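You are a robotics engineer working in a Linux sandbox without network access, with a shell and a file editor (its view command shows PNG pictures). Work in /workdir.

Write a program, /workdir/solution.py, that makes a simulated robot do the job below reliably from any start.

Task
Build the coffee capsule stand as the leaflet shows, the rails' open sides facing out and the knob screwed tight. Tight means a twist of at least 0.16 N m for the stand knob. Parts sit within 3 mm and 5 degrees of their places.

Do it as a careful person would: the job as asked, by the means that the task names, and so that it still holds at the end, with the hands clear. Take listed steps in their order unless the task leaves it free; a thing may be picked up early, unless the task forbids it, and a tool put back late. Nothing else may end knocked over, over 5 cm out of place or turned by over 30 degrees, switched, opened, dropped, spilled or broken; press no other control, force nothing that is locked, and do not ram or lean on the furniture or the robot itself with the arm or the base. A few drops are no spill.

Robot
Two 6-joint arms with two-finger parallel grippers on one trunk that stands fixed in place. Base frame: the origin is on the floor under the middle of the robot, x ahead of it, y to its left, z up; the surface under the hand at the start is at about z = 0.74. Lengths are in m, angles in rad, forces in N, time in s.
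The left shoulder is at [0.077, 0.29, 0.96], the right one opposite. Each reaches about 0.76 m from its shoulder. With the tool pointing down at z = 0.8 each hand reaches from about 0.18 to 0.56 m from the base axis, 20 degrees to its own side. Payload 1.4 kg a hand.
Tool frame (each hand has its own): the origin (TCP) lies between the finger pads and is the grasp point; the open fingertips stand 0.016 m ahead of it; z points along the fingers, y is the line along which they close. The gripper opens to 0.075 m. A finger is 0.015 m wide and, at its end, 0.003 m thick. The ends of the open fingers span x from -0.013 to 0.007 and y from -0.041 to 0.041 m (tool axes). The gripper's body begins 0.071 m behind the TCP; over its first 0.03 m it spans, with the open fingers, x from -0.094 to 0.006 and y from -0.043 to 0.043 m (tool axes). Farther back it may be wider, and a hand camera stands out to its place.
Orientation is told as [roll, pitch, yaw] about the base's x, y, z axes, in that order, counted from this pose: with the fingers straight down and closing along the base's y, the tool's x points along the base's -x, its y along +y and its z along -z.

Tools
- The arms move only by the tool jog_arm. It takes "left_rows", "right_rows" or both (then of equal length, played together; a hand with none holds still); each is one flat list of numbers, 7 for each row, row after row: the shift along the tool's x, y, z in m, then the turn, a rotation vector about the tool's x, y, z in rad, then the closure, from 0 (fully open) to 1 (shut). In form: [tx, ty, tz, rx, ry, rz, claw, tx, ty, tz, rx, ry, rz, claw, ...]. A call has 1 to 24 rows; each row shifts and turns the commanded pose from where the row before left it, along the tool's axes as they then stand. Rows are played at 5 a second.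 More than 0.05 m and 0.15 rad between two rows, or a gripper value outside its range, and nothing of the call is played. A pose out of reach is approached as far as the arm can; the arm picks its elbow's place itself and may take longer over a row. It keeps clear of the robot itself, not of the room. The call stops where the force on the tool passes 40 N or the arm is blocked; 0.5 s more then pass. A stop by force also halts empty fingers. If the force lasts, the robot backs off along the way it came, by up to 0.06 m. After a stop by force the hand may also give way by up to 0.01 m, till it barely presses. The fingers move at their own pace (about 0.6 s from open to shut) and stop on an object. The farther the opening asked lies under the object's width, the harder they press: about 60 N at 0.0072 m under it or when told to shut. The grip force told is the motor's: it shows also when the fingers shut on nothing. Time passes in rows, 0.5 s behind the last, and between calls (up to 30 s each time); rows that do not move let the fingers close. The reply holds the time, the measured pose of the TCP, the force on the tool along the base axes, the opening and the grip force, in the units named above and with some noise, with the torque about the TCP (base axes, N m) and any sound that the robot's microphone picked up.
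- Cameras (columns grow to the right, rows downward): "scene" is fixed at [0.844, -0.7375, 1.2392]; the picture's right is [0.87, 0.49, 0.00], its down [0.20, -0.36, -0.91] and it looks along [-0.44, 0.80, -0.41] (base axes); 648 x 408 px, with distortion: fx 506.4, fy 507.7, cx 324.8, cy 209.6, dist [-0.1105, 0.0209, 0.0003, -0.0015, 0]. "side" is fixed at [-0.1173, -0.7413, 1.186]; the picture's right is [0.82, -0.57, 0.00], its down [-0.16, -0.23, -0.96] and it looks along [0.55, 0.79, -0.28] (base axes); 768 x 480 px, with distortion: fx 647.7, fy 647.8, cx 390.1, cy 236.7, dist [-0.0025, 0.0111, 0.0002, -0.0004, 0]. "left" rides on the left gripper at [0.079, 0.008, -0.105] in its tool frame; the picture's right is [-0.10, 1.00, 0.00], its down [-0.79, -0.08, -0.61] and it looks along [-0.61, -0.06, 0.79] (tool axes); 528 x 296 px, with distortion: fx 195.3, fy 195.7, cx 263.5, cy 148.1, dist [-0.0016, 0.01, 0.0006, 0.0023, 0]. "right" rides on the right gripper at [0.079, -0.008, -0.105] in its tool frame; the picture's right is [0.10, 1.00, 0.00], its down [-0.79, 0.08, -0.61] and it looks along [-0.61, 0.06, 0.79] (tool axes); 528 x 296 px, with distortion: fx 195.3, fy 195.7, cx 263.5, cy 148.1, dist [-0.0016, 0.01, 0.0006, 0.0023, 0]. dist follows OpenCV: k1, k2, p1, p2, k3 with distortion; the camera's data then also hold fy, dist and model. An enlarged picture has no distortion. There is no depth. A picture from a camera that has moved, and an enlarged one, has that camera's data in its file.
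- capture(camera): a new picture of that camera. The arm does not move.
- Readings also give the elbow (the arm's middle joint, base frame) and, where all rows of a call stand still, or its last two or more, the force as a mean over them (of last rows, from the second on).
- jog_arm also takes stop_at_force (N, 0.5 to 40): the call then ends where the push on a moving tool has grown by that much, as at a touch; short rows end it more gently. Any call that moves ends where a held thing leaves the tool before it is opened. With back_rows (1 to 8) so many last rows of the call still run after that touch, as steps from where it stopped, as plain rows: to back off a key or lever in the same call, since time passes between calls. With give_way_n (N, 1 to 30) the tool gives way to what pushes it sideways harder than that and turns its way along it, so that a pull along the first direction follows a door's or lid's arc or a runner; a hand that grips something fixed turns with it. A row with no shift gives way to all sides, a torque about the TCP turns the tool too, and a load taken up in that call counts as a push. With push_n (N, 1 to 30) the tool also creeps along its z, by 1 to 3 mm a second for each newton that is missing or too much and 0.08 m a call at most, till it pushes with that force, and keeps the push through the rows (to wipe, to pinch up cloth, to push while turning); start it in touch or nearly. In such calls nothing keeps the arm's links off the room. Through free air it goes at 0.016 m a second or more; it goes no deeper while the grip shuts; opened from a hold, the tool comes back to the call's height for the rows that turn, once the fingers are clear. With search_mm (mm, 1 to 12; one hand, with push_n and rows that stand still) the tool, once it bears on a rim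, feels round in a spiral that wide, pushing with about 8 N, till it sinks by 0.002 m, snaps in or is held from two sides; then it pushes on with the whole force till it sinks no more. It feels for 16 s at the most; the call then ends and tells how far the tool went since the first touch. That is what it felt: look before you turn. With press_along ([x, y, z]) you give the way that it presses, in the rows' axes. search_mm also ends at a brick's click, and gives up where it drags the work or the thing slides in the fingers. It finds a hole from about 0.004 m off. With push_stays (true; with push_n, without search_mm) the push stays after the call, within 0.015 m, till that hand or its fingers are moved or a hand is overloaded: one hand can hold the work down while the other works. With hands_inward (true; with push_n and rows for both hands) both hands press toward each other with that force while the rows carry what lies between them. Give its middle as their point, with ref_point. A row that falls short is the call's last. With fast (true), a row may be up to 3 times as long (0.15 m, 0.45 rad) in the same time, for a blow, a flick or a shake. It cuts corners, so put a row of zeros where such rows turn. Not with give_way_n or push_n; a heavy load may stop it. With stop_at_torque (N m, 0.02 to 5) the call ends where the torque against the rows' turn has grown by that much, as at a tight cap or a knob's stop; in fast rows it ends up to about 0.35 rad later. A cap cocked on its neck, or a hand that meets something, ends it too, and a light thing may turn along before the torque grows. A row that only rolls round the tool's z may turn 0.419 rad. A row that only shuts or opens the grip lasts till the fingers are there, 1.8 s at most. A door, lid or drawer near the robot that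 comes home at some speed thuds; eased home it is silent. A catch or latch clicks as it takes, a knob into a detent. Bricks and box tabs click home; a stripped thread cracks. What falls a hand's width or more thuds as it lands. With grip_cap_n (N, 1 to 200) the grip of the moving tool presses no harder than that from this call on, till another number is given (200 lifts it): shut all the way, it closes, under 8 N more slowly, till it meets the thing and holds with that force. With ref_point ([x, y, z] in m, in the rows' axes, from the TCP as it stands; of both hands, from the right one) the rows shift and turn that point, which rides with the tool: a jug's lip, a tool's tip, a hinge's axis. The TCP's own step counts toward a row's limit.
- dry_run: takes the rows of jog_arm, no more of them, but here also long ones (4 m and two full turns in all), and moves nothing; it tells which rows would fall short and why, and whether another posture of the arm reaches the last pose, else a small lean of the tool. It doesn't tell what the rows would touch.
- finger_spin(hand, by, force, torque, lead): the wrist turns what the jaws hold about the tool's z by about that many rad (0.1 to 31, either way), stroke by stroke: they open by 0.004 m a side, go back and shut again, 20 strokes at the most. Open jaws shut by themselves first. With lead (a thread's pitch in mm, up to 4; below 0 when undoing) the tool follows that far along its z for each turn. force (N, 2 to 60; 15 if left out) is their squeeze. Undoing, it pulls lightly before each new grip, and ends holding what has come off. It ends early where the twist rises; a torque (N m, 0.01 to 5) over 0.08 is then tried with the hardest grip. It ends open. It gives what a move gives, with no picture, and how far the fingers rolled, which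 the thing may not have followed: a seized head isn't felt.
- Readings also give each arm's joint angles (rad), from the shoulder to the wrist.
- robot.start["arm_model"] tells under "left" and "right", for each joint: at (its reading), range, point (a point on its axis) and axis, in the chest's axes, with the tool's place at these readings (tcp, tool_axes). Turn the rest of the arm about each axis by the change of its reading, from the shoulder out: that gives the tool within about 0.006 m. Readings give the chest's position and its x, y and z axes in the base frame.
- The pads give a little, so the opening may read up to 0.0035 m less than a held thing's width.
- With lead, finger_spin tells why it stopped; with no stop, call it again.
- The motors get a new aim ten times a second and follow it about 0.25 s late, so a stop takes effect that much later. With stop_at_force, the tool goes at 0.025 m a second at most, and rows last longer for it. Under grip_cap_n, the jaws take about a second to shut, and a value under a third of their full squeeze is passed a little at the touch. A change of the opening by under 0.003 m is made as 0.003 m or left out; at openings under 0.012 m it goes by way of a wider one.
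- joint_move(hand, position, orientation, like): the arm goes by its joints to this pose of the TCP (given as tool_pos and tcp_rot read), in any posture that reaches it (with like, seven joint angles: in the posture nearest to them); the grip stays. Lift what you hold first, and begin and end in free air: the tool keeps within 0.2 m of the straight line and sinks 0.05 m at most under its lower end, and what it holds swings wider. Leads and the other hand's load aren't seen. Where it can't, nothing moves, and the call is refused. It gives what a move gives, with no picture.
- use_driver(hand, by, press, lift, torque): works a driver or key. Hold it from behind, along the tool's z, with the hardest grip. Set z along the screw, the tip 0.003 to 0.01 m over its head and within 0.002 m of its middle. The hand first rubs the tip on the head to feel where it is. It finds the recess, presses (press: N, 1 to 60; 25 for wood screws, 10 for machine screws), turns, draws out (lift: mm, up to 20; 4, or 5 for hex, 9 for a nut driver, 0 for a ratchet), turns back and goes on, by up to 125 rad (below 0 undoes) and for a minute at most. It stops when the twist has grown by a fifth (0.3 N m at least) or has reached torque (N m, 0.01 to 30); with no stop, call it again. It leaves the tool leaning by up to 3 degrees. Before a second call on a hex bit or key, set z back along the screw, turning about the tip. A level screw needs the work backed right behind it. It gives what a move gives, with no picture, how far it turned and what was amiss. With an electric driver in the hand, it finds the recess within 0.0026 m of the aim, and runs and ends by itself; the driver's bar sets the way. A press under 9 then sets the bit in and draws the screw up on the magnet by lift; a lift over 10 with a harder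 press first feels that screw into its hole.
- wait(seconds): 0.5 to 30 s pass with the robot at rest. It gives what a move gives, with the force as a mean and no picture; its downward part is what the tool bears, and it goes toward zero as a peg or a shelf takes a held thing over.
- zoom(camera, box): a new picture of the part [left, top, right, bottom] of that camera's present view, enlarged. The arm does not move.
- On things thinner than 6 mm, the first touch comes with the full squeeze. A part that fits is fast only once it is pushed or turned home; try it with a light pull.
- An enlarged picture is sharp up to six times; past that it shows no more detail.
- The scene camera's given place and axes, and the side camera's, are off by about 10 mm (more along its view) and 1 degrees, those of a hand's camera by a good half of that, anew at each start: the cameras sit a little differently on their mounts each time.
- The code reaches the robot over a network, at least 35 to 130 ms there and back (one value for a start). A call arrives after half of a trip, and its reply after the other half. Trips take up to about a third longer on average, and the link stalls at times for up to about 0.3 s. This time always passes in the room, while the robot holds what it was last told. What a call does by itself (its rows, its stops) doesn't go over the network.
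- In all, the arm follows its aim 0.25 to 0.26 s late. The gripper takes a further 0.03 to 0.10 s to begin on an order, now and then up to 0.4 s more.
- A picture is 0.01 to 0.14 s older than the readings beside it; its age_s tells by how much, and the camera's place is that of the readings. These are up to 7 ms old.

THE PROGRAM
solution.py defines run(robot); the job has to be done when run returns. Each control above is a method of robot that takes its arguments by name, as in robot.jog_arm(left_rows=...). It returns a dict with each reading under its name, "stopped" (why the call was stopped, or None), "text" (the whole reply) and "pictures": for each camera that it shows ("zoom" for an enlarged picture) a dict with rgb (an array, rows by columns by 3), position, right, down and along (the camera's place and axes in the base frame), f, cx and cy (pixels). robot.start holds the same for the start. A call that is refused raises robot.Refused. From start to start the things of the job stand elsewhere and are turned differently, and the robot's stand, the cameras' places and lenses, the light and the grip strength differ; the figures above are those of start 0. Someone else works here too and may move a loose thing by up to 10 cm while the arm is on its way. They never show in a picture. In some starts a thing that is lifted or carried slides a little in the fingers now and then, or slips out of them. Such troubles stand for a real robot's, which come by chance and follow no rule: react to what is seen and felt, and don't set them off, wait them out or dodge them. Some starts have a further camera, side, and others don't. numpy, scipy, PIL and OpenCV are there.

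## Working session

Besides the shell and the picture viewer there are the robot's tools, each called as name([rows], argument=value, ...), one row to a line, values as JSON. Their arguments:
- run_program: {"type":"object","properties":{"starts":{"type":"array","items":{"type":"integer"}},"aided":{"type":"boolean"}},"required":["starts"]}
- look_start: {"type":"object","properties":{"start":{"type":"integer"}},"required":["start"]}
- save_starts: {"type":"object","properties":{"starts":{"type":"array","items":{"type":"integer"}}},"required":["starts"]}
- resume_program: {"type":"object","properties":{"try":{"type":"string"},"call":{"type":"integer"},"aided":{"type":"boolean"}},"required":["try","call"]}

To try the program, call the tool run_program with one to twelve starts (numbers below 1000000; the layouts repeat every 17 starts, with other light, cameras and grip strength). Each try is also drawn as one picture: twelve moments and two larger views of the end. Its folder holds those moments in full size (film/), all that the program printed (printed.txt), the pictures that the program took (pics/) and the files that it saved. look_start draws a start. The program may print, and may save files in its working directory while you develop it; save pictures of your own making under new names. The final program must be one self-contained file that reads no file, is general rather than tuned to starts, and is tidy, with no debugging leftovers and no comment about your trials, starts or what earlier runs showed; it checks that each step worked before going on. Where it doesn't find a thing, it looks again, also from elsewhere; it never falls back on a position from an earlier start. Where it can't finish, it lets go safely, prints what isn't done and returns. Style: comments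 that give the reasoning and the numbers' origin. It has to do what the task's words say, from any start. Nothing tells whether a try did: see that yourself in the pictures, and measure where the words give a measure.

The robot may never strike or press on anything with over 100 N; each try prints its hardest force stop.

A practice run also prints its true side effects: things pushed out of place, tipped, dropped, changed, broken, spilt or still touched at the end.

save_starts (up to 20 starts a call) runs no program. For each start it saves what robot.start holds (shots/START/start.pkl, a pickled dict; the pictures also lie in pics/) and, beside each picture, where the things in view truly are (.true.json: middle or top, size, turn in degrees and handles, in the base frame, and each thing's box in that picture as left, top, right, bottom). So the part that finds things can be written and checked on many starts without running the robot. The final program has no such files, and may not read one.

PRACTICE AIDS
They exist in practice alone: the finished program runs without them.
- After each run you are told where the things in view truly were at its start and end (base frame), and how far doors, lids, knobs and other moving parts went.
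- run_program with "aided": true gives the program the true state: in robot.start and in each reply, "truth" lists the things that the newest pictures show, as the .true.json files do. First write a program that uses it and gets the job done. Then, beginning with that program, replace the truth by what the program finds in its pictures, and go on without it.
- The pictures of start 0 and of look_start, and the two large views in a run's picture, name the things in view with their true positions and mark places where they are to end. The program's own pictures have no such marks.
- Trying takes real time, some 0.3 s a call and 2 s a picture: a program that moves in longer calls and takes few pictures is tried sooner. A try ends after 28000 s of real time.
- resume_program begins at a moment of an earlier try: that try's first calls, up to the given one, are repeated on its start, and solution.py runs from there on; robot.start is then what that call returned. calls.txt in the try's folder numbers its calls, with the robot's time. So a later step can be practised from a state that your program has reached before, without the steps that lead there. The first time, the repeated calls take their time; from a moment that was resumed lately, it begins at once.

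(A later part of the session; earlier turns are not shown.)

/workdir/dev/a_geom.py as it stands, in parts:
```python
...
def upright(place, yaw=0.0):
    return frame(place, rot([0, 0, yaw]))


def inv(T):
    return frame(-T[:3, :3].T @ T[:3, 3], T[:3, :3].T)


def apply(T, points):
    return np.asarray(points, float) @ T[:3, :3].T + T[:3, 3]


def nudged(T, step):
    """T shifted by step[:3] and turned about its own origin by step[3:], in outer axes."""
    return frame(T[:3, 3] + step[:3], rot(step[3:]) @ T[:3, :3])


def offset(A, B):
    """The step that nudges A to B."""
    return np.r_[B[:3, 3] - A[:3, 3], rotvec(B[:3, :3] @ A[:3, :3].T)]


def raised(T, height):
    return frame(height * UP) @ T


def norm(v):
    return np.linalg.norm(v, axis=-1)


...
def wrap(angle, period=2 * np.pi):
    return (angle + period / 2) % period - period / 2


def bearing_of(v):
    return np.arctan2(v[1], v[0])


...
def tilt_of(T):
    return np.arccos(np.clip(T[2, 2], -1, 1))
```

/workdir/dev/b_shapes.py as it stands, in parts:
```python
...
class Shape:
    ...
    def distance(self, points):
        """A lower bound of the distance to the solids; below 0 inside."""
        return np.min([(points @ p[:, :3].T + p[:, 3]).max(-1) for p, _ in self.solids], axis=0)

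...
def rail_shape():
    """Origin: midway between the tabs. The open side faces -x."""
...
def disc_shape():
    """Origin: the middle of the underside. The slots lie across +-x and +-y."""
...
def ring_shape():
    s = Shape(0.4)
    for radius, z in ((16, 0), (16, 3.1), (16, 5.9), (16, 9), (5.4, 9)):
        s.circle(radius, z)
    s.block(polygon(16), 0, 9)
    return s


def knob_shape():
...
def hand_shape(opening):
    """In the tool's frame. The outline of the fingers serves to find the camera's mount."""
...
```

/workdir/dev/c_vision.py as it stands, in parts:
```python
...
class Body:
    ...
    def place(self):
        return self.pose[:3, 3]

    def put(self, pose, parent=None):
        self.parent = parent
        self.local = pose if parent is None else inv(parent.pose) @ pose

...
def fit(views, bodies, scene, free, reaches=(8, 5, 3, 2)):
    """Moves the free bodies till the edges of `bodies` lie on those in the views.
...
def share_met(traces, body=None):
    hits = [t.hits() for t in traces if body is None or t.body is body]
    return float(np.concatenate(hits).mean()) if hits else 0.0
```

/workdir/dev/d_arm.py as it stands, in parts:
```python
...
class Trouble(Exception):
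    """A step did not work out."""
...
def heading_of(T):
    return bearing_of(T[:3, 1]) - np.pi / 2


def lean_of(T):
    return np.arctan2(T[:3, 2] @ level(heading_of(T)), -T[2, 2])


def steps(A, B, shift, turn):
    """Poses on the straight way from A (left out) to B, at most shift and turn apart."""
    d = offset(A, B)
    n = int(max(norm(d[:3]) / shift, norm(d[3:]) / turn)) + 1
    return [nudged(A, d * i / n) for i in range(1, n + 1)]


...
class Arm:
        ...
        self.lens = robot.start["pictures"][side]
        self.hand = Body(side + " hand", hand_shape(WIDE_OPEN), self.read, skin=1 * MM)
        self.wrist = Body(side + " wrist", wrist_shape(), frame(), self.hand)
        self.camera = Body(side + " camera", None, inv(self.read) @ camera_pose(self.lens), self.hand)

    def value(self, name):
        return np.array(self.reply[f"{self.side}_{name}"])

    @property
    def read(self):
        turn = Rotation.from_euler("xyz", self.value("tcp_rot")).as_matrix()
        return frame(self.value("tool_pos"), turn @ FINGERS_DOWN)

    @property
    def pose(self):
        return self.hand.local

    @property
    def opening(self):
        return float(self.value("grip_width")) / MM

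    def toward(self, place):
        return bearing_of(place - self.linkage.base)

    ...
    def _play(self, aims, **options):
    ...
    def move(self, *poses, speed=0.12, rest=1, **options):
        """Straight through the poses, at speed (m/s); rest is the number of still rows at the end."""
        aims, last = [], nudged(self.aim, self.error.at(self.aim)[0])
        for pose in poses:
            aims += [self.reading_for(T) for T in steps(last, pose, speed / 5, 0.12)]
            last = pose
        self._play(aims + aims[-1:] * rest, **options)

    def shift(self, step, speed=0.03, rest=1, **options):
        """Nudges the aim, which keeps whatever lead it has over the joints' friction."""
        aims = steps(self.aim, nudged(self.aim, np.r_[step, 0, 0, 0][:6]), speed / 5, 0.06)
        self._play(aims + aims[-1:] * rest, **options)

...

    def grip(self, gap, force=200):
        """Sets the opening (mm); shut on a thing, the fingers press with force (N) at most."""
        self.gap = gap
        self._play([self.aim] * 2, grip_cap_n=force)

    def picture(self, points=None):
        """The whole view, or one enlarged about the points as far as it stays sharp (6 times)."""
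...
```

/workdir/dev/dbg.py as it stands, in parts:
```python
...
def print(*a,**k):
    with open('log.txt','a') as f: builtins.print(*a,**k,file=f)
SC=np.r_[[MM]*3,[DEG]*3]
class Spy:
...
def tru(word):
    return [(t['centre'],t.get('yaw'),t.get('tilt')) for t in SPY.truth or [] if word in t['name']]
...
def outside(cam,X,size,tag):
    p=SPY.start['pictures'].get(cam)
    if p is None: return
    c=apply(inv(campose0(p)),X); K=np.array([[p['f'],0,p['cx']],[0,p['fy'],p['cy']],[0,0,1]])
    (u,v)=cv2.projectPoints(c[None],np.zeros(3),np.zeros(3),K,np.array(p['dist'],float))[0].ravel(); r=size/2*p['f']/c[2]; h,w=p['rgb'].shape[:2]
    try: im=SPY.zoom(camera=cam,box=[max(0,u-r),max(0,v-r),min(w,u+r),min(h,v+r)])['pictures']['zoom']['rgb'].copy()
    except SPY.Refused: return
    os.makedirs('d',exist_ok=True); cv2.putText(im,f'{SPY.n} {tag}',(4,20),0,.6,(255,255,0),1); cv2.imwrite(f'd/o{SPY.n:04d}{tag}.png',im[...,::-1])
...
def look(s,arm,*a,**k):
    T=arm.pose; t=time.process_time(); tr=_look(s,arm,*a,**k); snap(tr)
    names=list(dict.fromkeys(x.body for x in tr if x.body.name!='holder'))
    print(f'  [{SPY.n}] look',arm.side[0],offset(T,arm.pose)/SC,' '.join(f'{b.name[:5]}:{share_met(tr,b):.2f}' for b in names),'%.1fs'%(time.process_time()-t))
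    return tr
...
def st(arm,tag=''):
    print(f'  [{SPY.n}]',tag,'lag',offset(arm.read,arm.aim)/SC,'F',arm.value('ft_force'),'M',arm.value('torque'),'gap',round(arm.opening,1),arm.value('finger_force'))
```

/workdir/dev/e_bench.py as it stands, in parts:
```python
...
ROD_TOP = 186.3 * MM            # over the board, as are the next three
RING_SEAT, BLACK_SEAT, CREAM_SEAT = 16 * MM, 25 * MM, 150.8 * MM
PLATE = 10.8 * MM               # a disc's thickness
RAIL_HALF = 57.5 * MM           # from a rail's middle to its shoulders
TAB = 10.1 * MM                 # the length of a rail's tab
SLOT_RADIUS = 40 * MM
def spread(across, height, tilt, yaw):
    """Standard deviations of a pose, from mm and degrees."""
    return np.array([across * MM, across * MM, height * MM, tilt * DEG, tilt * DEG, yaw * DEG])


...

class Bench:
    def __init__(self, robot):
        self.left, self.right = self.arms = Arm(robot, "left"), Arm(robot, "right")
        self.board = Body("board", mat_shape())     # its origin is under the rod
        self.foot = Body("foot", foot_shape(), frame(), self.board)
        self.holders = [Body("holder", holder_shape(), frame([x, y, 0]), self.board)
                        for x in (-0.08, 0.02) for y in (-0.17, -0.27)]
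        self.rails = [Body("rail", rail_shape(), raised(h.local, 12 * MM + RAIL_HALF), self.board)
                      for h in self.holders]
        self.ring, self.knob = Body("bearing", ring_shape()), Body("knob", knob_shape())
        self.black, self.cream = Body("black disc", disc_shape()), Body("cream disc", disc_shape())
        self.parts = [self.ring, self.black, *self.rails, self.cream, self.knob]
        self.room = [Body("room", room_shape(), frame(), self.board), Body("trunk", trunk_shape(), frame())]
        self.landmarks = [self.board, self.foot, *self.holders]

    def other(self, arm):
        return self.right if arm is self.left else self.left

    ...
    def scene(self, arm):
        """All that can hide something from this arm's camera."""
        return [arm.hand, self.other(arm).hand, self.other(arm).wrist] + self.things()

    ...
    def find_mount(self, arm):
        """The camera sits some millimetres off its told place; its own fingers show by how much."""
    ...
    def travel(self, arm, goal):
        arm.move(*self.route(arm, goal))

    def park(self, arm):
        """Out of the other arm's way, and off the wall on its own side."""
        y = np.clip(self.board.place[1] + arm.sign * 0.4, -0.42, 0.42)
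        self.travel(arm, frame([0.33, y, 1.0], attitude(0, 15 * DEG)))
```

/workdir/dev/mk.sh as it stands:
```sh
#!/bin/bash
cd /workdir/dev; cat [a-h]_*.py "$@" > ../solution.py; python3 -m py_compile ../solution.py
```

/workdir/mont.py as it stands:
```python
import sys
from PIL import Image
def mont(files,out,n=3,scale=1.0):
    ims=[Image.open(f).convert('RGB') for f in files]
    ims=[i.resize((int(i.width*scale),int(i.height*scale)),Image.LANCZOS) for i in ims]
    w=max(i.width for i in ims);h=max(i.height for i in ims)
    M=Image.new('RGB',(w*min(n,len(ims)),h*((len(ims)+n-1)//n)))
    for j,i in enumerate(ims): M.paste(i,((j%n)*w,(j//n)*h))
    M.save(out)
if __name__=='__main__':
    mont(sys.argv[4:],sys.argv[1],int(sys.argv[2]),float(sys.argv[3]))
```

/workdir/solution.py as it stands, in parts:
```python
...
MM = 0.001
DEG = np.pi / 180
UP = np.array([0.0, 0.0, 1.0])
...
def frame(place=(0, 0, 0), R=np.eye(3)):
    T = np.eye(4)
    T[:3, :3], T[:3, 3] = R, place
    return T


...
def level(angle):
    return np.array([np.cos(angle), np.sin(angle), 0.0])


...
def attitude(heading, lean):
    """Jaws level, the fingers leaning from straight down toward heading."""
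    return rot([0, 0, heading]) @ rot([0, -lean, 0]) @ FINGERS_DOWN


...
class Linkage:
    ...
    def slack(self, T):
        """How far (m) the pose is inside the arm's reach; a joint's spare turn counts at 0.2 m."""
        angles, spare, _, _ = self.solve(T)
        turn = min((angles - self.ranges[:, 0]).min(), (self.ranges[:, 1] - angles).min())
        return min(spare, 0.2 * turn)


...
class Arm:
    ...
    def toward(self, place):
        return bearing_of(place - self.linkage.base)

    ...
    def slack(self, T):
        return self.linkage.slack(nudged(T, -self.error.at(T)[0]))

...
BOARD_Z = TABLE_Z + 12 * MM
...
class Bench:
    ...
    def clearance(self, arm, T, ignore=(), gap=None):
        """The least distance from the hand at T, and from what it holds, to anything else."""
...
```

View /workdir/v/a.png

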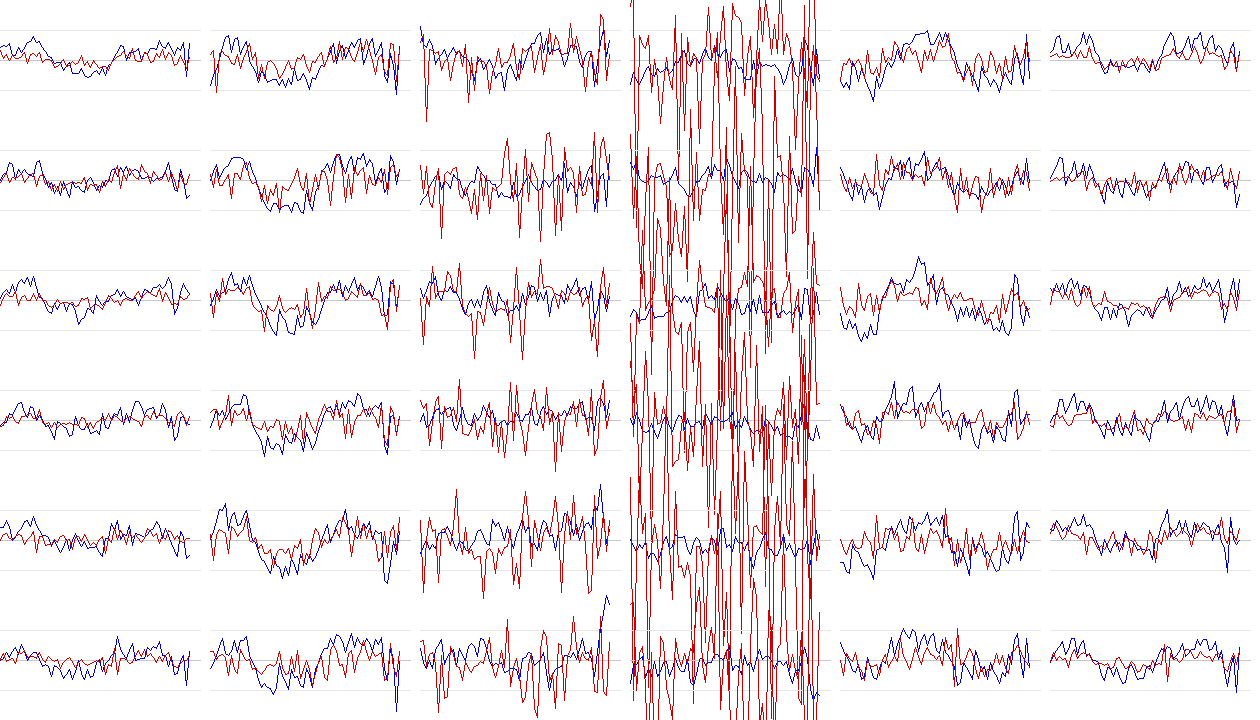

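```bash
cd /workdir/dev && ./mk.sh && cat > t7.py <<'E'
import sys,pickle,time; sys.path.insert(0,'/workdir')
from solution import *
class Rb: start=pickle.load(open('/workdir/shots/0/start.pkl','rb'))
B=Bench(Rb); print(B.left.linkage.ranges/DEG,B.left.linkage.base)
PAD=np.array([0,0,.011])
def G(p,h,l): R=attitude(h*DEG,l*DEG); return frame(p-R@PAD,R)
def rng(f):
    ok=[h for h in range(-140,141,5) if f(h)]; s=''
    for h in ok:
        if h-5 not in ok: s+=f' {h}'
        if h+5 not in ok: s+=f'..{h}'
    return s
for xy in [(.41,-.05),(.46,-.1),(.46,0),(.51,-.05),(.51,.1)]:
    B.board.local=frame([*xy,BOARD_Z]); rod=B.board.place; A=B.right; B.left.hand.local=frame([.33,.42,1],attitude(0,.2)); A.hand.local=frame([.33,-.42,1],attitude(0,.2))
    print(xy,'toward',round(A.toward(rod)/DEG))
    for l in(15,25,35,45):
        print('  lean',l,'pick',[round(min(A.slack(G(r.place+z*UP,0,l)) for z in(.045,.08))/MM) for r in B.rails],[round(B.clearance(A,G(r.place+.045*UP,0,l),B.rails+B.holders)/MM) for r in B.rails[:2]],
          'slot',rng(lambda h:A.slack(G(rod+.165*UP-.04*level(h*DEG),h,l))>.012 and B.clearance(A,G(rod+.138*UP-.04*level(h*DEG),h,l),B.rails[:1],52)>.006),
          '| knob',[rng(lambda h:a.slack(G(rod+.197*UP,h,l))>.012 and B.clearance(a,G(rod+.19*UP,h,l),B.rails+[B.foot],40)>.01) for a in B.arms])
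E
python3 t7.py
```

```text
[[-148.0001551   173.00002258]
 [ -88.0000148   118.00008495]
 [   2.00019566  175.00021824]
 [ -88.0000148    88.0000148 ]
 [   2.00019566  178.00022526]
 [-118.00008495  118.00008495]] [0.06   0.2999 0.96  ]
(0.41, -0.05) toward 36
  lean 15 pick [146, 148, 127, 134] [50, 50] slot  -65..135 | knob ['', ' -50..125']
  lean 25 pick [137, 127, 167, 175] [33, 33] slot  -55..125 | knob [' -100..10', ' -50..120']
  lean 35 pick [103, 92, 172, 163] [7, 7] slot  -50..120 | knob [' -115..25', ' -45..120']
  lean 45 pick [69, 57, 132, 123] [-9, -9] slot  -45..115 | knob [' -115..25', ' -45..115']
(0.46, -0.1) toward 27
  lean 15 pick [146, 144, 90, 86] [50, 50] slot  -65..120 | knob ['', ' -50..105']
  lean 25 pick [164, 170, 132, 127] [50, 50] slot  -60..110 | knob ['', ' -55..105']
  lean 35 pick [126, 132, 176, 171] [33, 33] slot  -55..110 | knob [' -70..-20', ' -55..105']
  lean 45 pick [88, 95, 164, 169] [20, 20] slot  -50..105 | knob [' -95..5', ' -50..105']
(0.46, 0) toward 37
  lean 15 pick [139, 146, 72, 90] [50, 50] slot  -25..100 | knob ['', '']
  lean 25 pick [181, 164, 113, 132] [50, 50] slot  -35..105 | knob [' -90..15', ' -15..90']
  lean 35 pick [151, 126, 155, 176] [33, 33] slot  -35..110 | knob [' -105..30', ' -30..105']
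  lean 45 pick [116, 88, 186, 164] [20, 20] slot  -35..110 | knob [' -110..35', ' -35..110']
(0.51, -0.05) toward 29
  lean 15 pick [127, 134, 40, 46] [50, 50] slot  -20..75 | knob ['', '']
  lean 25 pick [167, 175, 82, 89] [50, 50] slot  -35..90 | knob ['', ' -10..65']
  lean 35 pick [172, 163, 125, 133] [50, 50] slot  -40..95 | knob [' -60..-15', ' -30..90']
  lean 45 pick [132, 123, 169, 177] [50, 50] slot  -40..100 | knob [' -85..10', ' -35..95']
(0.51, 0.1) toward 42
  lean 15 pick [74, 114, -5, 29] [50, 50] slot  | knob ['', '']
  lean 25 pick [109, 153, 34, 71] [50, 50] slot  | knob [' -85..35', '']
  lean 35 pick [146, 187, 73, 113] [50, 50] slot  10..75 | knob [' -95..45', '']
  lean 45 pick [183, 148, 113, 156] [50, 50] slot  -5..90 | knob [' -95..50', ' 10..75']
```

```bash
cd /workdir/dev && python3 - <<'E'
s=open('d_arm.py').read()
a=s.index("    def shift(self"); b=s.index("    def grip(self")
s=s[:a]+'''    def shift(self, step, speed=0.05, **options):
        """Nudges the aim, which keeps whatever lead it has over the joints' friction."""
        self._play(steps(self.aim, nudged(self.aim, np.r_[step, 0, 0, 0][:6]), speed / 5, 0.06), **options)

    def settle(self, T, point=(0, 0, 0), across=0.7 * MM, height=1.5 * MM):
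        """Friction leaves the tool short of its aim: add what is missing till it is at T.

        The joints stick and slip by about 1 mm, so the limits, which hold for the given
        point of the tool, are eased try by try.
        """
        for ease in np.linspace(1, 2, 12):
            miss, off = offset(self.pose, T), apply(T, point) - apply(self.pose, point)
            if max(norm(off[:2]) / across, abs(off[2]) / height, norm(miss[3:]) / (0.8 * DEG)) < ease:
                return
            self.shift(0.8 * miss)

    def relax(self):
        """Takes back the aim's lead, so that the hand neither presses nor springs off."""
        self.shift(offset(self.aim, self.read))

'''+s[b:]
s=s.replace('''    def toward(self, place):''','''    @property
    def lead(self):
        """From the tool to its aim. Each mm beyond the friction's 3 presses with about 0.5 N."""
        return offset(self.read, self.aim)

    def toward(self, place):''')
open('d_arm.py','w').write(s)

s=open('e_bench.py').read()
s=s.replace('''class Bench:
''','''class Part(Body):
    """A part of the kit. It is gripped across its y at grip (mm, its own frame), width mm wide."""

    def __init__(self, name, shape, width, grip):
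        super().__init__(name, shape)
        self.width, self.grip = width, np.array(grip) * MM

    @property
    def outline(self):
        return apply(self.pose, self.shape.cloud)


class Bench:
''')
a=s.index("        self.rails = ["); b=s.index("        self.parts = ")
s=s[:a]+'''        self.ring = Part("bearing", ring_shape(), 32, (0, 0, 7))
        self.knob = Part("knob", knob_shape(), 28, (0, 0, 12))
        self.black, self.cream = [Part(c + " disc", disc_shape(), 30, (0, 0, 21)) for c in ("black", "cream")]
        self.rails = [Part("rail", rail_shape(), 52, (-2, 0, 44)) for _ in self.holders]
        for rail, holder in zip(self.rails, self.holders):
            rail.parent, rail.local = self.board, raised(holder.local, 12 * MM + RAIL_HALF)
'''+s[b:]
s=s.replace("for x in (-0.08, 0.02) for y in (-0.17, -0.27)]","for y in (-0.17, -0.27) for x in (-0.08, 0.02)]")
open('e_bench.py','w').write(s)
E
cat > g_hands.py <<'E'


# ---------------------------------------------------------------------------
# Taking parts and putting them in place
# ---------------------------------------------------------------------------

PAD = np.array([0, 0, 11 * MM])     # where the fingers bear: 5 mm short of their ends
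CARRY_GRIP = 30                     # N; many times the heaviest part's weight


class Hands(Bench):
    def holds(self, part):
        """Poses of the tool in the part's frame."""
        headings = [0] if part in self.rails else range(0, 360, 15)
        for heading, lean in itertools.product(headings, range(-5, 56, 5)):
            R = attitude(heading * DEG, lean * DEG)
            yield frame(part.grip - R @ PAD, R)

    def strain(self, arm, T):
        """How awkward a pose is: near the end of reach, or with the wrist turned or bent far."""
        slack = arm.slack(T)
        if slack < 0.012:
            return np.inf
        return 0.01 / slack + wrap(heading_of(T) - arm.toward(T[:3, 3])) ** 2 / 4 + (lean_of(T) - 0.5) ** 2

    def plan(self, part, goals, also=()):
        """The easiest arm, hold and goal with room for the fingers at both ends, or None."""
        options = []
        for arm, hold in itertools.product(self.arms, self.holds(part)):
            strain = self.strain(arm, part.pose @ hold)
            if strain < np.inf:
                strain += sum(self.strain(arm, T @ hold) for T in also)
                options += [(strain + self.strain(arm, goal @ hold), arm, hold, goal) for goal in goals
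                            if abs(wrap(heading_of(goal @ hold) - arm.toward(goal[:3, 3]))) < 1.2]
        for strain, arm, hold, goal in sorted(options, key=lambda o: o[0]):
            if strain < np.inf:
                pick = self.off_the_ground(part.pose @ hold, part.width + 16)
                if (self.clearance(arm, raised(pick, 4 * MM), [part], part.width + 16) > 4 * MM
                        and self.clearance(arm, raised(goal @ hold, 4 * MM), [part, self.foot], part.width + 8) > 3 * MM):
                    return arm, inv(part.pose) @ pick, goal
        return None

    def off_the_ground(self, T, gap):
        room = self.room[0]
        lowest = room.shape.distance(apply(inv(room.pose) @ T, hand_shape(gap).cloud)).min()
        return raised(T, np.clip(1.7 * MM - lowest, 0, 3 * MM))

    def sight(self, arm, part, doubt, closer=(), others=None):
        traces = self.look(arm, [part.outline, *closer], {part: doubt, **(others or {})}, (16, 12, 8, 6, 4, 3, 2, 2))
        if share_met(traces, part) < 0.6:
            raise Trouble(f"the {part.name} is not where it was")

    def grasp(self, arm, part, hold):
        arm.grip(part.width + 16)
        self.travel(arm, raised(part.pose @ hold, 0.04))
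        self.sight(arm, part, spread(3, 0.3, 0.5, 3))
        arm.move(raised(part.pose @ hold, 7 * MM), speed=0.06)
        self.sight(arm, part, spread(2, 0.3, 0.5, 2))
        arm.settle(part.pose @ hold, across=1 * MM, height=0.8 * MM)
        arm.grip(0, CARRY_GRIP)
        part.put(part.pose, arm.hand)
        arm.load = part
        self.check_grip(arm)

    def check_grip(self, arm):
        if abs(arm.opening + 1 - arm.load.width) > 3.5:
            raise Trouble(f"the {arm.load.name} is not in the fingers")

    def carry(self, arm, goal):
        arm.move(raised(arm.pose, 0.025), speed=0.05)
        self.check_grip(arm)
        self.sight(arm, arm.load, spread(2, 2, 4, 4))
        self.travel(arm, goal @ inv(arm.load.local))
        self.check_grip(arm)

    def lower(self, arm, goal, stride=6 * MM):
        """Takes the load straight down to goal; returns the height that it falls short by."""
        pushed = 0
        while pushed < 12 * MM:
            miss = offset(arm.pose, goal @ inv(arm.load.local))
            if miss[2] > -1 * MM:
                break
            before = arm.pose[2, 3]
            step = np.clip(-miss[2], 3 * MM, stride)
            arm.shift(0.6 * miss * [1, 1, 0, 1, 1, 1] - [0, 0, step, 0, 0, 0])
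            self.check_grip(arm)
            pushed += step - (before - arm.pose[2, 3])
        return arm.load.place[2] - goal[2, 3]

    def release(self, arm, pose, parent=None, margin=16):
        part = arm.load
        arm.relax()
        arm.grip(part.width + margin)
        arm.load = None
        part.put(pose, parent)
E
cat > x3.py <<'E'
def slot(B,k): return B.black.pose@upright([0,0,0],k*np.pi/2)@frame([-SLOT_RADIUS,0,PLATE+RAIL_HALF])
def save(B,tag):
    for a in B.arms: a.robot=None
    pickle.dump((SPY.n,{k:(b.local,[x for x in allb(B)].index(b.parent) if b.parent else None) for k,b in enumerate(allb(B))},[{k:v for k,v in vars(a).items() if k in('aim','gap')}|{'err':{k:v for k,v in vars(a.error).items() if k!='linkage'}} for a in B.arms]),open(tag+'.pkl','wb'))
    for a in B.arms: a.robot=SPY
    print('SAVED',tag,SPY.n)
def allb(B): return [B.board,*B.parts]+[b for a in B.arms for b in(a.hand,a.camera)]
def start(B):
    B.board.local=frame([*tru('foot')[0][0][:2],BOARD_Z])
    for b,w in((B.ring,'bearing'),(B.knob,'knob'),(B.black,'black'),(B.cream,'cream')):
        c,y,_=tru(w)[0]; b.local=upright([*c[:2],BOARD_Z],y*DEG)
    for A in B.right,B.left:
        y=B.board.place[1]+A.sign*.2
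        for x,h,l in[(.3,20,10),(.36,35,25)]:
            B.travel(A,frame([x,y,1.0],attitude(-A.sign*h*DEG,l*DEG)))
            if l==10: print('mount',B.find_mount(A))
            v=A.picture()
            fit([v],B.landmarks+B.rails,B.scene(A),{A.hand:(A.pose,A.error.at(A.read)[1])},(24,20,16,12,8,6,4,3)); B.look(A)
        B.park(A)
def thread(B,part,seat,yaws):
    rod=B.board.place; tip=rod+ROD_TOP*UP
    A,hold,goal=B.plan(part,[upright(tip+.012*UP,y) for y in yaws]); print('PLAN',part.name,A.side,lean_of(hold)/DEG,heading_of(part.pose@hold)/DEG,heading_of(goal@hold)/DEG)
    B.park(B.other(A)); B.grasp(A,part,hold); B.carry(A,goal)
    for k in range(2):
        B.sight(A,part,spread(1,1,2,2),[[tip+.01*UP,tip-.04*UP]]); A.settle(raised(goal,-.008)@inv(part.local),part.local[:3,3])
    print('short',B.lower(A,raised(goal,-.03))); st(A,'on rod')
    print('short',B.lower(A,raised(goal,max(-.095,seat-.004-ROD_TOP-.012)),.02 if seat<.1 else .005)); st(A,'low')
    B.release(A,upright(rod+seat*UP,bearing_of(part.pose[:3,0])))
    A.move(frame(-.06*level(heading_of(A.pose))+.008*UP)@A.pose); print(part.name,tru(part.name.split()[0]))
def run(robot):
    global SPY
    SPY=robot=Spy(robot); B=Hands(robot); L=B.left; R=B.right
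    start(B); rod=B.board.place
    thread(B,B.ring,RING_SEAT,np.arange(12)*30*DEG); thread(B,B.black,BLACK_SEAT,np.arange(12)*30*DEG); B.park(L)
    free=[0,1,2,3]; th=R.toward(rod)
    at=lambda h: upright(rod+BLACK_SEAT*UP,h)@frame([-SLOT_RADIUS,0,PLATE+RAIL_HALF])
    for rail in B.rails:
        goals=[raised(slot(B,k),TAB+.01) for k in free]
        A,hold,goal=B.plan(rail,goals,[at(th-47*DEG)]); k=free.pop([g is goal for g in goals].index(True)); print('PLAN rail',A.side,lean_of(hold)/DEG,heading_of(goal@hold)/DEG)
        B.grasp(A,rail,hold); st(A,'gripped'); H0=rail.local; B.carry(A,goal)
        for i in range(2):
            B.sight(A,rail,spread(1,1,2,2),[B.black.outline],{B.black:spread(.3,.2,.3,4)}); print('in hand',offset(H0,rail.local)/SC,'disc',bearing_of(B.black.pose[:3,0])/DEG,tru('black'))
            A.settle(raised(slot(B,k),TAB+.004)@inv(rail.local),apply(rail.local,[0,0,-.065]))
        outside('scene',rail.place,.2,'over')
        print('short',B.lower(A,raised(slot(B,k),-.004))); st(A,'low'); print(tru('rail'))
        B.sight(A,rail,spread(1,1,2,2),[B.black.outline],{B.black:spread(.3,.2,.3,4)}); print('seat',offset(slot(B,k),rail.pose)/SC,'in hand',offset(H0,rail.local)/SC)
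        A.relax()
        if free:
            h0=bearing_of(rail.pose[:3,0]); turn=wrap(th-47*DEG-h0); about=lambda a: upright(rod,a)@frame(-rod); T0=A.pose
            A.move(*[about(a)@T0 for a in np.linspace(0,turn,int(abs(turn)/.06)+2)[1:]]); B.black.local=about(turn)@B.black.local; st(A,'swept'); print(tru('rail'),tru('black'))
            B.sight(A,rail,spread(1,1,2,2),[B.black.outline],{B.black:spread(.3,.2,.3,4)}); print('seat',offset(slot(B,k),rail.pose)/SC,'in hand',offset(H0,rail.local)/SC)
        B.release(A,slot(B,k),B.black,8); print(tru('rail'),tru('black'))
        A.move(frame(-.035*level(heading_of(A.pose))+.015*UP)@A.pose,speed=.05)
        B.sight(A,rail,spread(1,1,2,2),[B.black.outline],{B.black:spread(.3,.2,.3,4)}); print('seat',offset(slot(B,k),rail.pose)/SC,tru('rail'),tru('black'))
        outside('scene',rod+.1*UP,.25,'set')
    B.park(R); save(B,'rails')
    thread(B,B.cream,CREAM_SEAT,bearing_of(B.black.pose[:3,0])+np.arange(4)*np.pi/2); outside('scene',rod+.1*UP,.25,'cream'); B.park(L); save(B,'cream')
E
./mk.sh dbg.py x3.py
```

```text
(no output)
```

run_program(starts=[12], aided=true)

```text
start 12: the program crashed; ended at 249 s after 299 calls; force stops 0; side effects: none; picture: runs/009_start12/film.png
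truly, at the start (base frame, m): thrust bearing middle [0.381, 0.146, 0.756], turned 109.0 degrees; black stand disc middle [0.339, 0.338, 0.764], turned -28.0 degrees; capsule rail middle [0.478, -0.17, 0.821], turned -90.0 degrees; capsule rail middle [0.478, -0.27, 0.821], turned -90.0 degrees; capsule rail middle [0.378, -0.17, 0.821], turned -90.0 degrees; capsule rail middle [0.378, -0.27, 0.821], turned -90.0 degrees; cream stand disc middle [0.555, 0.231, 0.764], turned -18.0 degrees; stand knob middle [0.318, -0.05, 0.763], turned -132.0 degrees; capsule stand foot middle [0.46, 0.0, 0.845], turned -90.0 degrees; green work board middle [0.43, 0.0, 0.752], turned -90.0 degrees
truly, at the end (base frame, m): thrust bearing middle [0.46, 0.0, 0.772], turned 85.0 degrees; black stand disc middle [0.46, 0.0, 0.789], turned 82.0 degrees; capsule rail middle [0.466, 0.042, 0.845], turned 171.0 degrees; capsule rail middle [0.454, -0.041, 0.845], turned -8.0 degrees; capsule rail middle [0.501, -0.006, 0.845], turned 81.0 degrees; capsule rail middle [0.418, 0.006, 0.845], turned -99.0 degrees; cream stand disc middle [0.541, 0.216, 0.764], turned -18.0 degrees; stand knob middle [0.318, -0.05, 0.763], turned -132.0 degrees; letter box door of flat 8 middle [0.292, -0.596, 1.007], turned to 0.0 degrees (shut 0.0, open 88.0); letter flap of flat 8 middle [0.292, -0.596, 1.04], turned to -0.0 degrees (shut 0.0, open 80.0); capsule stand foot middle [0.46, 0.0, 0.845], turned -90.0 degrees; letter box door of flat 6 middle [0.292, -0.596, 1.132], turned to 0.0 degrees (shut 0.0, open 88.0); letter box lock of flat 7 middle [0.462, -0.61, 0.99], turned to 0.0 degrees (shut 0.0, open 90.0); green work board middle [0.43, 0.0, 0.752], turned -90.0 degrees; letter box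 door of flat 7 middle [0.562, -0.596, 1.007], turned to 0.0 degrees (shut 0.0, open 88.0); letter flap of flat 7 middle [0.562, -0.596, 1.04], turned to -0.0 degrees (shut 0.0, open 80.0)
truly, parts that move: letter box door of flat 8 turns from 0 (shut) to 88 (open) degrees: 0 at the start, 0 to 0 on the way, 0 at the end; letter box door of flat 6 turns from 0 (shut) to 88 (open) degrees: 0 at the start, 0 to 0 on the way, 0 at the end; letter box lock of flat 7 turns from 0 (shut) to 90 (open) degrees: 0 at the start, 0 to 0 on the way, 0 at the end; letter box door of flat 7 turns from 0 (shut) to 88 (open) degrees: 0 at the start, 0 to 0 on the way, 0 at the end; letter flap of flat 7 turns from 0 (shut) to 80 (open) degrees: -0 at the start, -0 to -0 on the way, -0 at the end; letter box door of flat 5 turns from 0 (shut) to 88 (open) degrees: 0 at the start, 0 to 0 on the way, 0 at the end; letter flap of flat 8 turns from 0 (shut) to 80 (open) degrees: -0 at the start, -0 to -0 on the way, -0 at the end; letter box lock of flat 5 turns from 0 (shut) to 90 (open) degrees: 0 at the start, 0 to 0 on the way, 0 at the end
Traceback (most recent call last):
  File "solution.py", line 1071, in run
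    thread(B,B.cream,CREAM_SEAT,bearing_of(B.black.pose[:3,0])+np.arange(4)*np.pi/2); outside('scene',rod+.1*UP,.25,'cream'); B.park(L); save(B,'cream')
    ~~~~~~^^^^^^^^^^^^^^^^^^^^^^^^^^^^^^^^^^^^^^^^^^^^^^^^^^^^^^^^^^^^^^^^^^^^^^^^^^
  File "solution.py", line 1037, in thread
    B.park(B.other(A)); B.grasp(A,part,hold); B.carry(A,goal)
                                              ~~~~~~~^^^^^^^^
  File "solution.py", line 940, in carry
    self.travel(arm, goal @ inv(arm.load.local))
    ~~~~~~~~~~~^^^^^^^^^^^^^^^^^^^^^^^^^^^^^^^^^
  File "solution.py", line 862, in travel
    arm.move(*self.route(arm, goal))
    ~~~~~~~~^^^^^^^^^^^^^^^^^^^^^^^^
  File "solution.py", line 653, in move
    self._play(aims + aims[-1:] * rest, **options)
    ~~~~~~~~~~^^^^^^^^^^^^^^^^^^^^^^^^^^^^^^^^^^^^
  File "solution.py", line 645, in _play
    raise Trouble(f"the {self.side} arm stopped: {self.reply['stopped']}")
<run_path>.Trouble: the left arm stopped: stopped in row 4 (left hand): the held thing left the tool; the commanded pose is now the measured one
```

```bash
cd /workdir && grep -v "look" runs/009_start12/log.txt | cut -c1-230 | sed 's/0\././g;s/  */ /g' | sed -n '1,34p;54,80p'; python3 mont.py v/a.png 4 0.5 runs/009_start12/d/o*.png
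```

```text
mount .9904306220095693
mount 1.0
PLAN bearing left 35.00000000000001 -26.00000000000001 -45.00000000000001
short .008463797023584574
 [50] on rod lag [ .42 .07 -13.28 .48 .49 .05] F [ 2.9 -1.3 7.6] M [.15 .03 .01] gap 3.4 27.0
short .07104658442188982
 [51] low lag [ .37 1.82 -3.78 1.61 1.75 .15] F [-1.5 1.5 11.6] M [ .24 .2 -.06] gap 3.4 27.8
bearing [([.46, .0, .772], 9.0, 0)]
PLAN black disc left 29.999999999999996 31.999999999999993 -3.000000000000004
short .00014457709741644287
 [84] on rod lag [ 2.73 -2.47 4.3 -.82 -.74 .1 ] F [-7.1 5.4 -5.3] M [ .01 -.01 -.03] gap 29.5 26.9
short -.00046369298486381716
 [88] low lag [ 2.78 -2.46 2.03 -.61 -.57 -.12] F [-1.1 .4 .5] M [ .05 .05 -.02] gap 29.5 27.1
black disc [([.46, -.001, .789], -89.0, 0)]
PLAN rail right 29.999999999999996 .08542904953711264
 [102] gripped lag [-.3 .59 -.85 -.1 -.05 .08] F [ 1.8 -.3 .6] M [ .02 -.05 .07] gap 51.8 28.1
in hand [ .39 .3 .05 -.01 .59 -.03] disc -88.69089022384985 [([.46, -.001, .789], -89.0, 0)]
in hand [ .45 .28 -.01 .25 .68 .44] disc -88.73960399703542 [([.46, -.001, .789], -89.0, 0)]
short .0016896372774266588
 [128] low lag [ 3.5 .35 -5.13 -.24 -.28 -.21] F [-.6 -1.3 2.5] M [-.03 .09 . ] gap 51.8 27.3
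[([.478, -.17, .821], -9.0, 0), ([.478, -.27, .821], -9.0, 0), ([.418, -.001, .844], -88.0, 1), ([.378, -.27, .821], -9.0, 0)]
seat [ 2.63 .44 -.66 -.12 2.05 -.57] in hand [ .57 .23 -.17 .58 .65 .97]
 [133] swept lag [ 1.37 1.52 -.08 .2 -.22 -.1 ] F [-1.8 -2.8 -.6] M [ .04 -.04 .07] gap 51.8 28.4
[([.478, -.17, .821], -9.0, 0), ([.478, -.27, .821], -9.0, 0), ([.418, .005, .845], -98.0, 0), ([.378, -.27, .821], -9.0, 0)] [([.46, -.001, .79], -97.0, 2)]
seat [ 1.52 .13 -.41 .21 1.41 -4.57] in hand [ .74 .19 -.31 1.08 .66 1.91]
[([.478, -.17, .821], -9.0, 0), ([.478, -.27, .821], -9.0, 0), ([.417, .005, .845], -98.0, 1), ([.378, -.27, .821], -9.0, 0)] [([.46, .0, .79], -97.0, 2)]
seat [ .68 .34 -.58 .05 -.07 -2.06] [([.478, -.17, .821], -9.0, 0), ([.478, -.27, .821], -9.0, 0), ([.416, .005, .844], -98.0, 2), ([.378, -.27, .821], -9.0, 0)] [([.46, .0, .79], -96.0, 2)]
PLAN rail right 35.0 83.61161354315766
 [157] gripped lag [ 1.72 -2.13 3.01 -.04 -.42 -.14] F [-.9 -.7 .2] M [ .06 -.05 .07] gap 51.8 27.8
in hand [ .62 1.25 -.95 -.36 .15 -.62] disc -96.29192667544234 [([.46, .0, .79], -96.0, 3)]
in hand [ .55 1.27 -.82 -.36 .21 -.71] disc -96.39356663470339 [([.46, .0, .79], -96.0, 3)]
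short .0020913957284223184
 [177] low lag [ 1.48 1.1 -1.29 -.35 -.12 .2 ] F [-1.8 -1.5 3.1] M [-.06 .11 .08] gap 51.8 27.2
[([.453, -.041, .845], -7.0, 3), ([.478, -.27, .821], -9.0, 0), ([.416, .003, .844], -97.0, 3), ([.378, -.27, .821], -9.0, 0)]
PLAN rail right 35.0 82.23220380714669
 [248] gripped lag [ .45 -.99 -.01 -.14 -.09 -.07] F [-.4 .7 -.5] M [ . -.05 -.01] gap 51.8 27.6
in hand [ .35 -.25 -.72 -.51 .02 -.34] disc 82.26724317375673 [([.46, .0, .789], 82.0, 0)]
in hand [ .12 -.27 -.31 -.58 .27 -.26] disc 82.25324132535535 [([.46, .0, .789], 82.0, 0)]
short .003156451563138707
 [272] low lag [ 4.06 2.07 -6.01 .26 .04 .2 ] F [.8 .2 4.1] M [-.11 .08 .01] gap 51.8 27.9
[([.465, .041, .846], 171.0, 1), ([.454, -.041, .845], -8.0, 1), ([.5, -.006, .846], 81.0, 1), ([.418, .006, .845], -99.0, 1)]
seat [ . 1.26 -.24 -.4 -.05 -.84] in hand [ .16 -.25 -.33 -.21 .42 .34]
[([.466, .042, .845], 171.0, 0), ([.454, -.04, .846], -8.0, 1), ([.501, -.006, .845], 81.0, 0), ([.418, .006, .845], -99.0, 0)] [([.46, .0, .789], 82.0, 0)]
seat [ .31 .47 .03 -.06 .08 -1.14] [([.466, .042, .845], 171.0, 0), ([.454, -.041, .845], -8.0, 0), ([.501, -.006, .845], 81.0, 0), ([.418, .006, .845], -99.0, 0)] [([.46, .0, .789], 82.0, 0)]
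SAVED rails 284
PLAN cream disc left 34.99999999999999 -32.99999999999999 -22.655450776533407
 [299] stopped in row 4 (left hand): the held thing left the tool; the commanded pose is now the measured one
```

View /workdir/v/a.png

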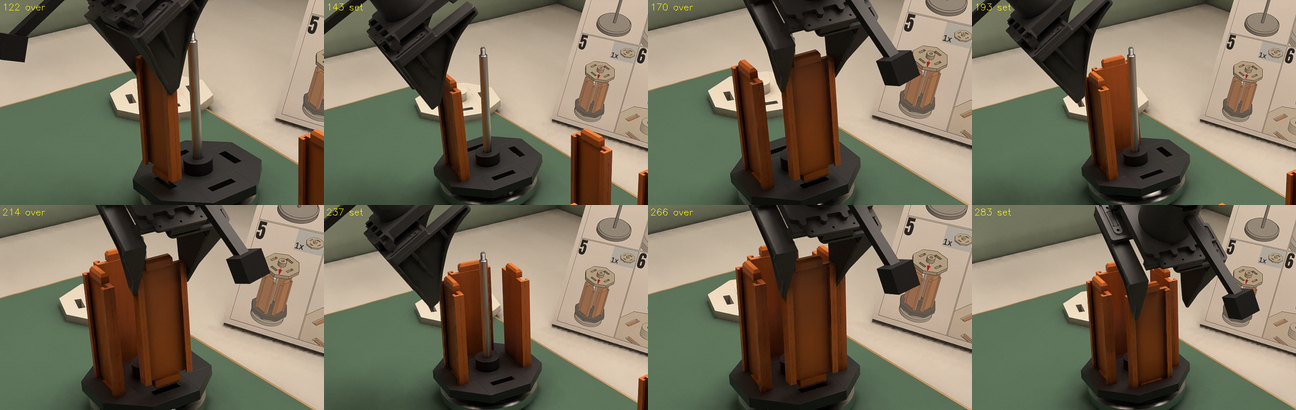

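```bash
cd /workdir/dev && python3 - <<'E'
s=open('x3.py').read()
open('xs.py','w').write(s[:s.index('def run(')])
open('x3.py','w').write(s[s.index('def run('):])
E
cat > x4.py <<'E'
def run(robot):
    global SPY
    SPY=robot=Spy(robot); B=Hands(robot); start(B); rod=B.board.place; tip=rod+ROD_TOP*UP; K=B.knob
    A,hold,goal=B.plan(K,[upright(tip+.012*UP,y*DEG) for y in range(0,360,30)]); print('PLAN',A.side,lean_of(hold)/DEG,heading_of(goal@hold)/DEG)
    B.grasp(A,K,hold); B.carry(A,goal)
    for k in range(2):
        B.sight(A,K,spread(1,1,2,2),[[tip+.01*UP,tip-.04*UP]]); A.settle(raised(goal,-.009)@inv(K.local),K.local[:3,3])
    print('short',B.lower(A,raised(goal,-.022),3*MM)); st(A,'on stud'); print(tru('knob'),[t for t in SPY.truth if 'knob' in t['name']])
    outside('scene',tip,.07,'on')
    th=A.toward(rod); about=lambda a: upright(rod,a)@frame(-rod); lean=lean_of(hold)
    def G(h):
        R=attitude(h,lean); return frame(np.r_[rod[:2],K.place[2]]+K.grip-R@PAD,R)
    A.relax(); tight=0
    for stroke in range(45):
        h=heading_of(A.pose); h1=th-45*DEG
        for g in np.linspace(h,h1,4)[1:]:
            A.move(*[raised(G(x),-.003) for x in np.linspace(h,g,6)[1:]],rest=2); h=g
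            print(f'[{SPY.n}] s{stroke} h {h/DEG:.0f} off',(K.place-tip)/MM,'lead',(A.lead/SC)[[2,5]],'F',A.value('ft_force'),'Mz',A.value('torque')[2],round(A.opening,1),tru('knob'))
        tight+=A.lead[5]<-2*DEG
        if tight>2: break
        B.release(A,upright(np.r_[rod[:2],K.place[2]]),margin=12)
        A.move(*[G(x) for x in np.linspace(h,th+45*DEG,15)[1:]])
        B.sight(A,K,spread(1,2,2,2)); print('   knob',(K.place-tip)/MM,tilt_of(K.pose)/DEG,tru('knob'))
        A.settle(G(th+45*DEG)); A.grip(0,[20,35,60][tight]); K.put(K.pose,A.hand); A.load=K
    B.release(A,K.pose,margin=20); A.move(raised(A.pose,.04)); outside('scene',tip,.07,'end')
E
./mk.sh dbg.py xs.py x4.py
```

```text
(no output)
```

run_program(starts=[12], aided=true)

```text
start 12: the program crashed; ended at 531 s after 415 calls; force stops 0; side effects: cs knob is still touched; picture: runs/010_start12/film.png
truly, at the start (base frame, m): thrust bearing middle [0.381, 0.146, 0.756], turned 109.0 degrees; black stand disc middle [0.339, 0.338, 0.764], turned -28.0 degrees; capsule rail middle [0.478, -0.17, 0.821], turned -90.0 degrees; capsule rail middle [0.478, -0.27, 0.821], turned -90.0 degrees; capsule rail middle [0.378, -0.17, 0.821], turned -90.0 degrees; capsule rail middle [0.378, -0.27, 0.821], turned -90.0 degrees; cream stand disc middle [0.555, 0.231, 0.764], turned -18.0 degrees; stand knob middle [0.318, -0.05, 0.763], turned -132.0 degrees; capsule stand foot middle [0.46, 0.0, 0.845], turned -90.0 degrees; green work board middle [0.43, 0.0, 0.752], turned -90.0 degrees
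truly, at the end (base frame, m): thrust bearing middle [0.381, 0.146, 0.756], turned 109.0 degrees; black stand disc middle [0.339, 0.338, 0.764], turned -28.0 degrees; capsule rail middle [0.478, -0.17, 0.821], turned -90.0 degrees; capsule rail middle [0.478, -0.27, 0.821], turned -90.0 degrees; capsule rail middle [0.378, -0.17, 0.821], turned -90.0 degrees; capsule rail middle [0.378, -0.27, 0.821], turned -90.0 degrees; cream stand disc middle [0.555, 0.231, 0.764], turned -18.0 degrees; stand knob middle [0.462, 0.005, 0.94], turned 150.0 degrees; capsule stand foot middle [0.462, 0.005, 0.845], turned -175.0 degrees; letter box door of flat 8 middle [0.292, -0.596, 1.007], turned to 0.0 degrees (shut 0.0, open 88.0); letter flap of flat 8 middle [0.292, -0.596, 1.04], turned to -0.0 degrees (shut 0.0, open 80.0); green work board middle [0.43, 0.0, 0.752], turned -90.0 degrees; letter box door of flat 6 middle [0.292, -0.596, 1.132], turned to 0.0 degrees (shut 0.0, open 88.0); letter box lock of flat 7 middle [0.462, -0.61, 0.99], turned to 0.0 degrees (shut 0.0, open 90.0); letter box door of flat 7 middle [0.562, -0.596, 1.007], turned to 0.0 degrees (shut 0.0, open 88.0); letter flap of flat 7 middle [0.562, -0.596, 1.04], turned to -0.0 degrees (shut 0.0, open 80.0)
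truly, parts that move: letter box door of flat 8 turns from 0 (shut) to 88 (open) degrees: 0 at the start, 0 to 0 on the way, 0 at the end; letter box door of flat 6 turns from 0 (shut) to 88 (open) degrees: 0 at the start, 0 to 0 on the way, 0 at the end; letter box lock of flat 7 turns from 0 (shut) to 90 (open) degrees: 0 at the start, 0 to 0 on the way, 0 at the end; letter box door of flat 7 turns from 0 (shut) to 88 (open) degrees: 0 at the start, 0 to 0 on the way, 0 at the end; letter flap of flat 7 turns from 0 (shut) to 80 (open) degrees: -0 at the start, -0 to -0 on the way, -0 at the end; letter box door of flat 5 turns from 0 (shut) to 88 (open) degrees: 0 at the start, 0 to 0 on the way, 0 at the end; letter flap of flat 8 turns from 0 (shut) to 80 (open) degrees: -0 at the start, -0 to -0 on the way, -0 at the end; letter box lock of flat 5 turns from 0 (shut) to 90 (open) degrees: 0 at the start, 0 to 0 on the way, 0 at the end
Traceback (most recent call last):
  File "solution.py", line 1066, in run
    B.sight(A,K,spread(1,2,2,2)); print('   knob',(K.place-tip)/MM,tilt_of(K.pose)/DEG,tru('knob'))
    ~~~~~~~^^^^^^^^^^^^^^^^^^^^^
  File "solution.py", line 918, in sight
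    raise Trouble(f"the {part.name} is not where it was")
<run_path>.Trouble: the knob is not where it was
```

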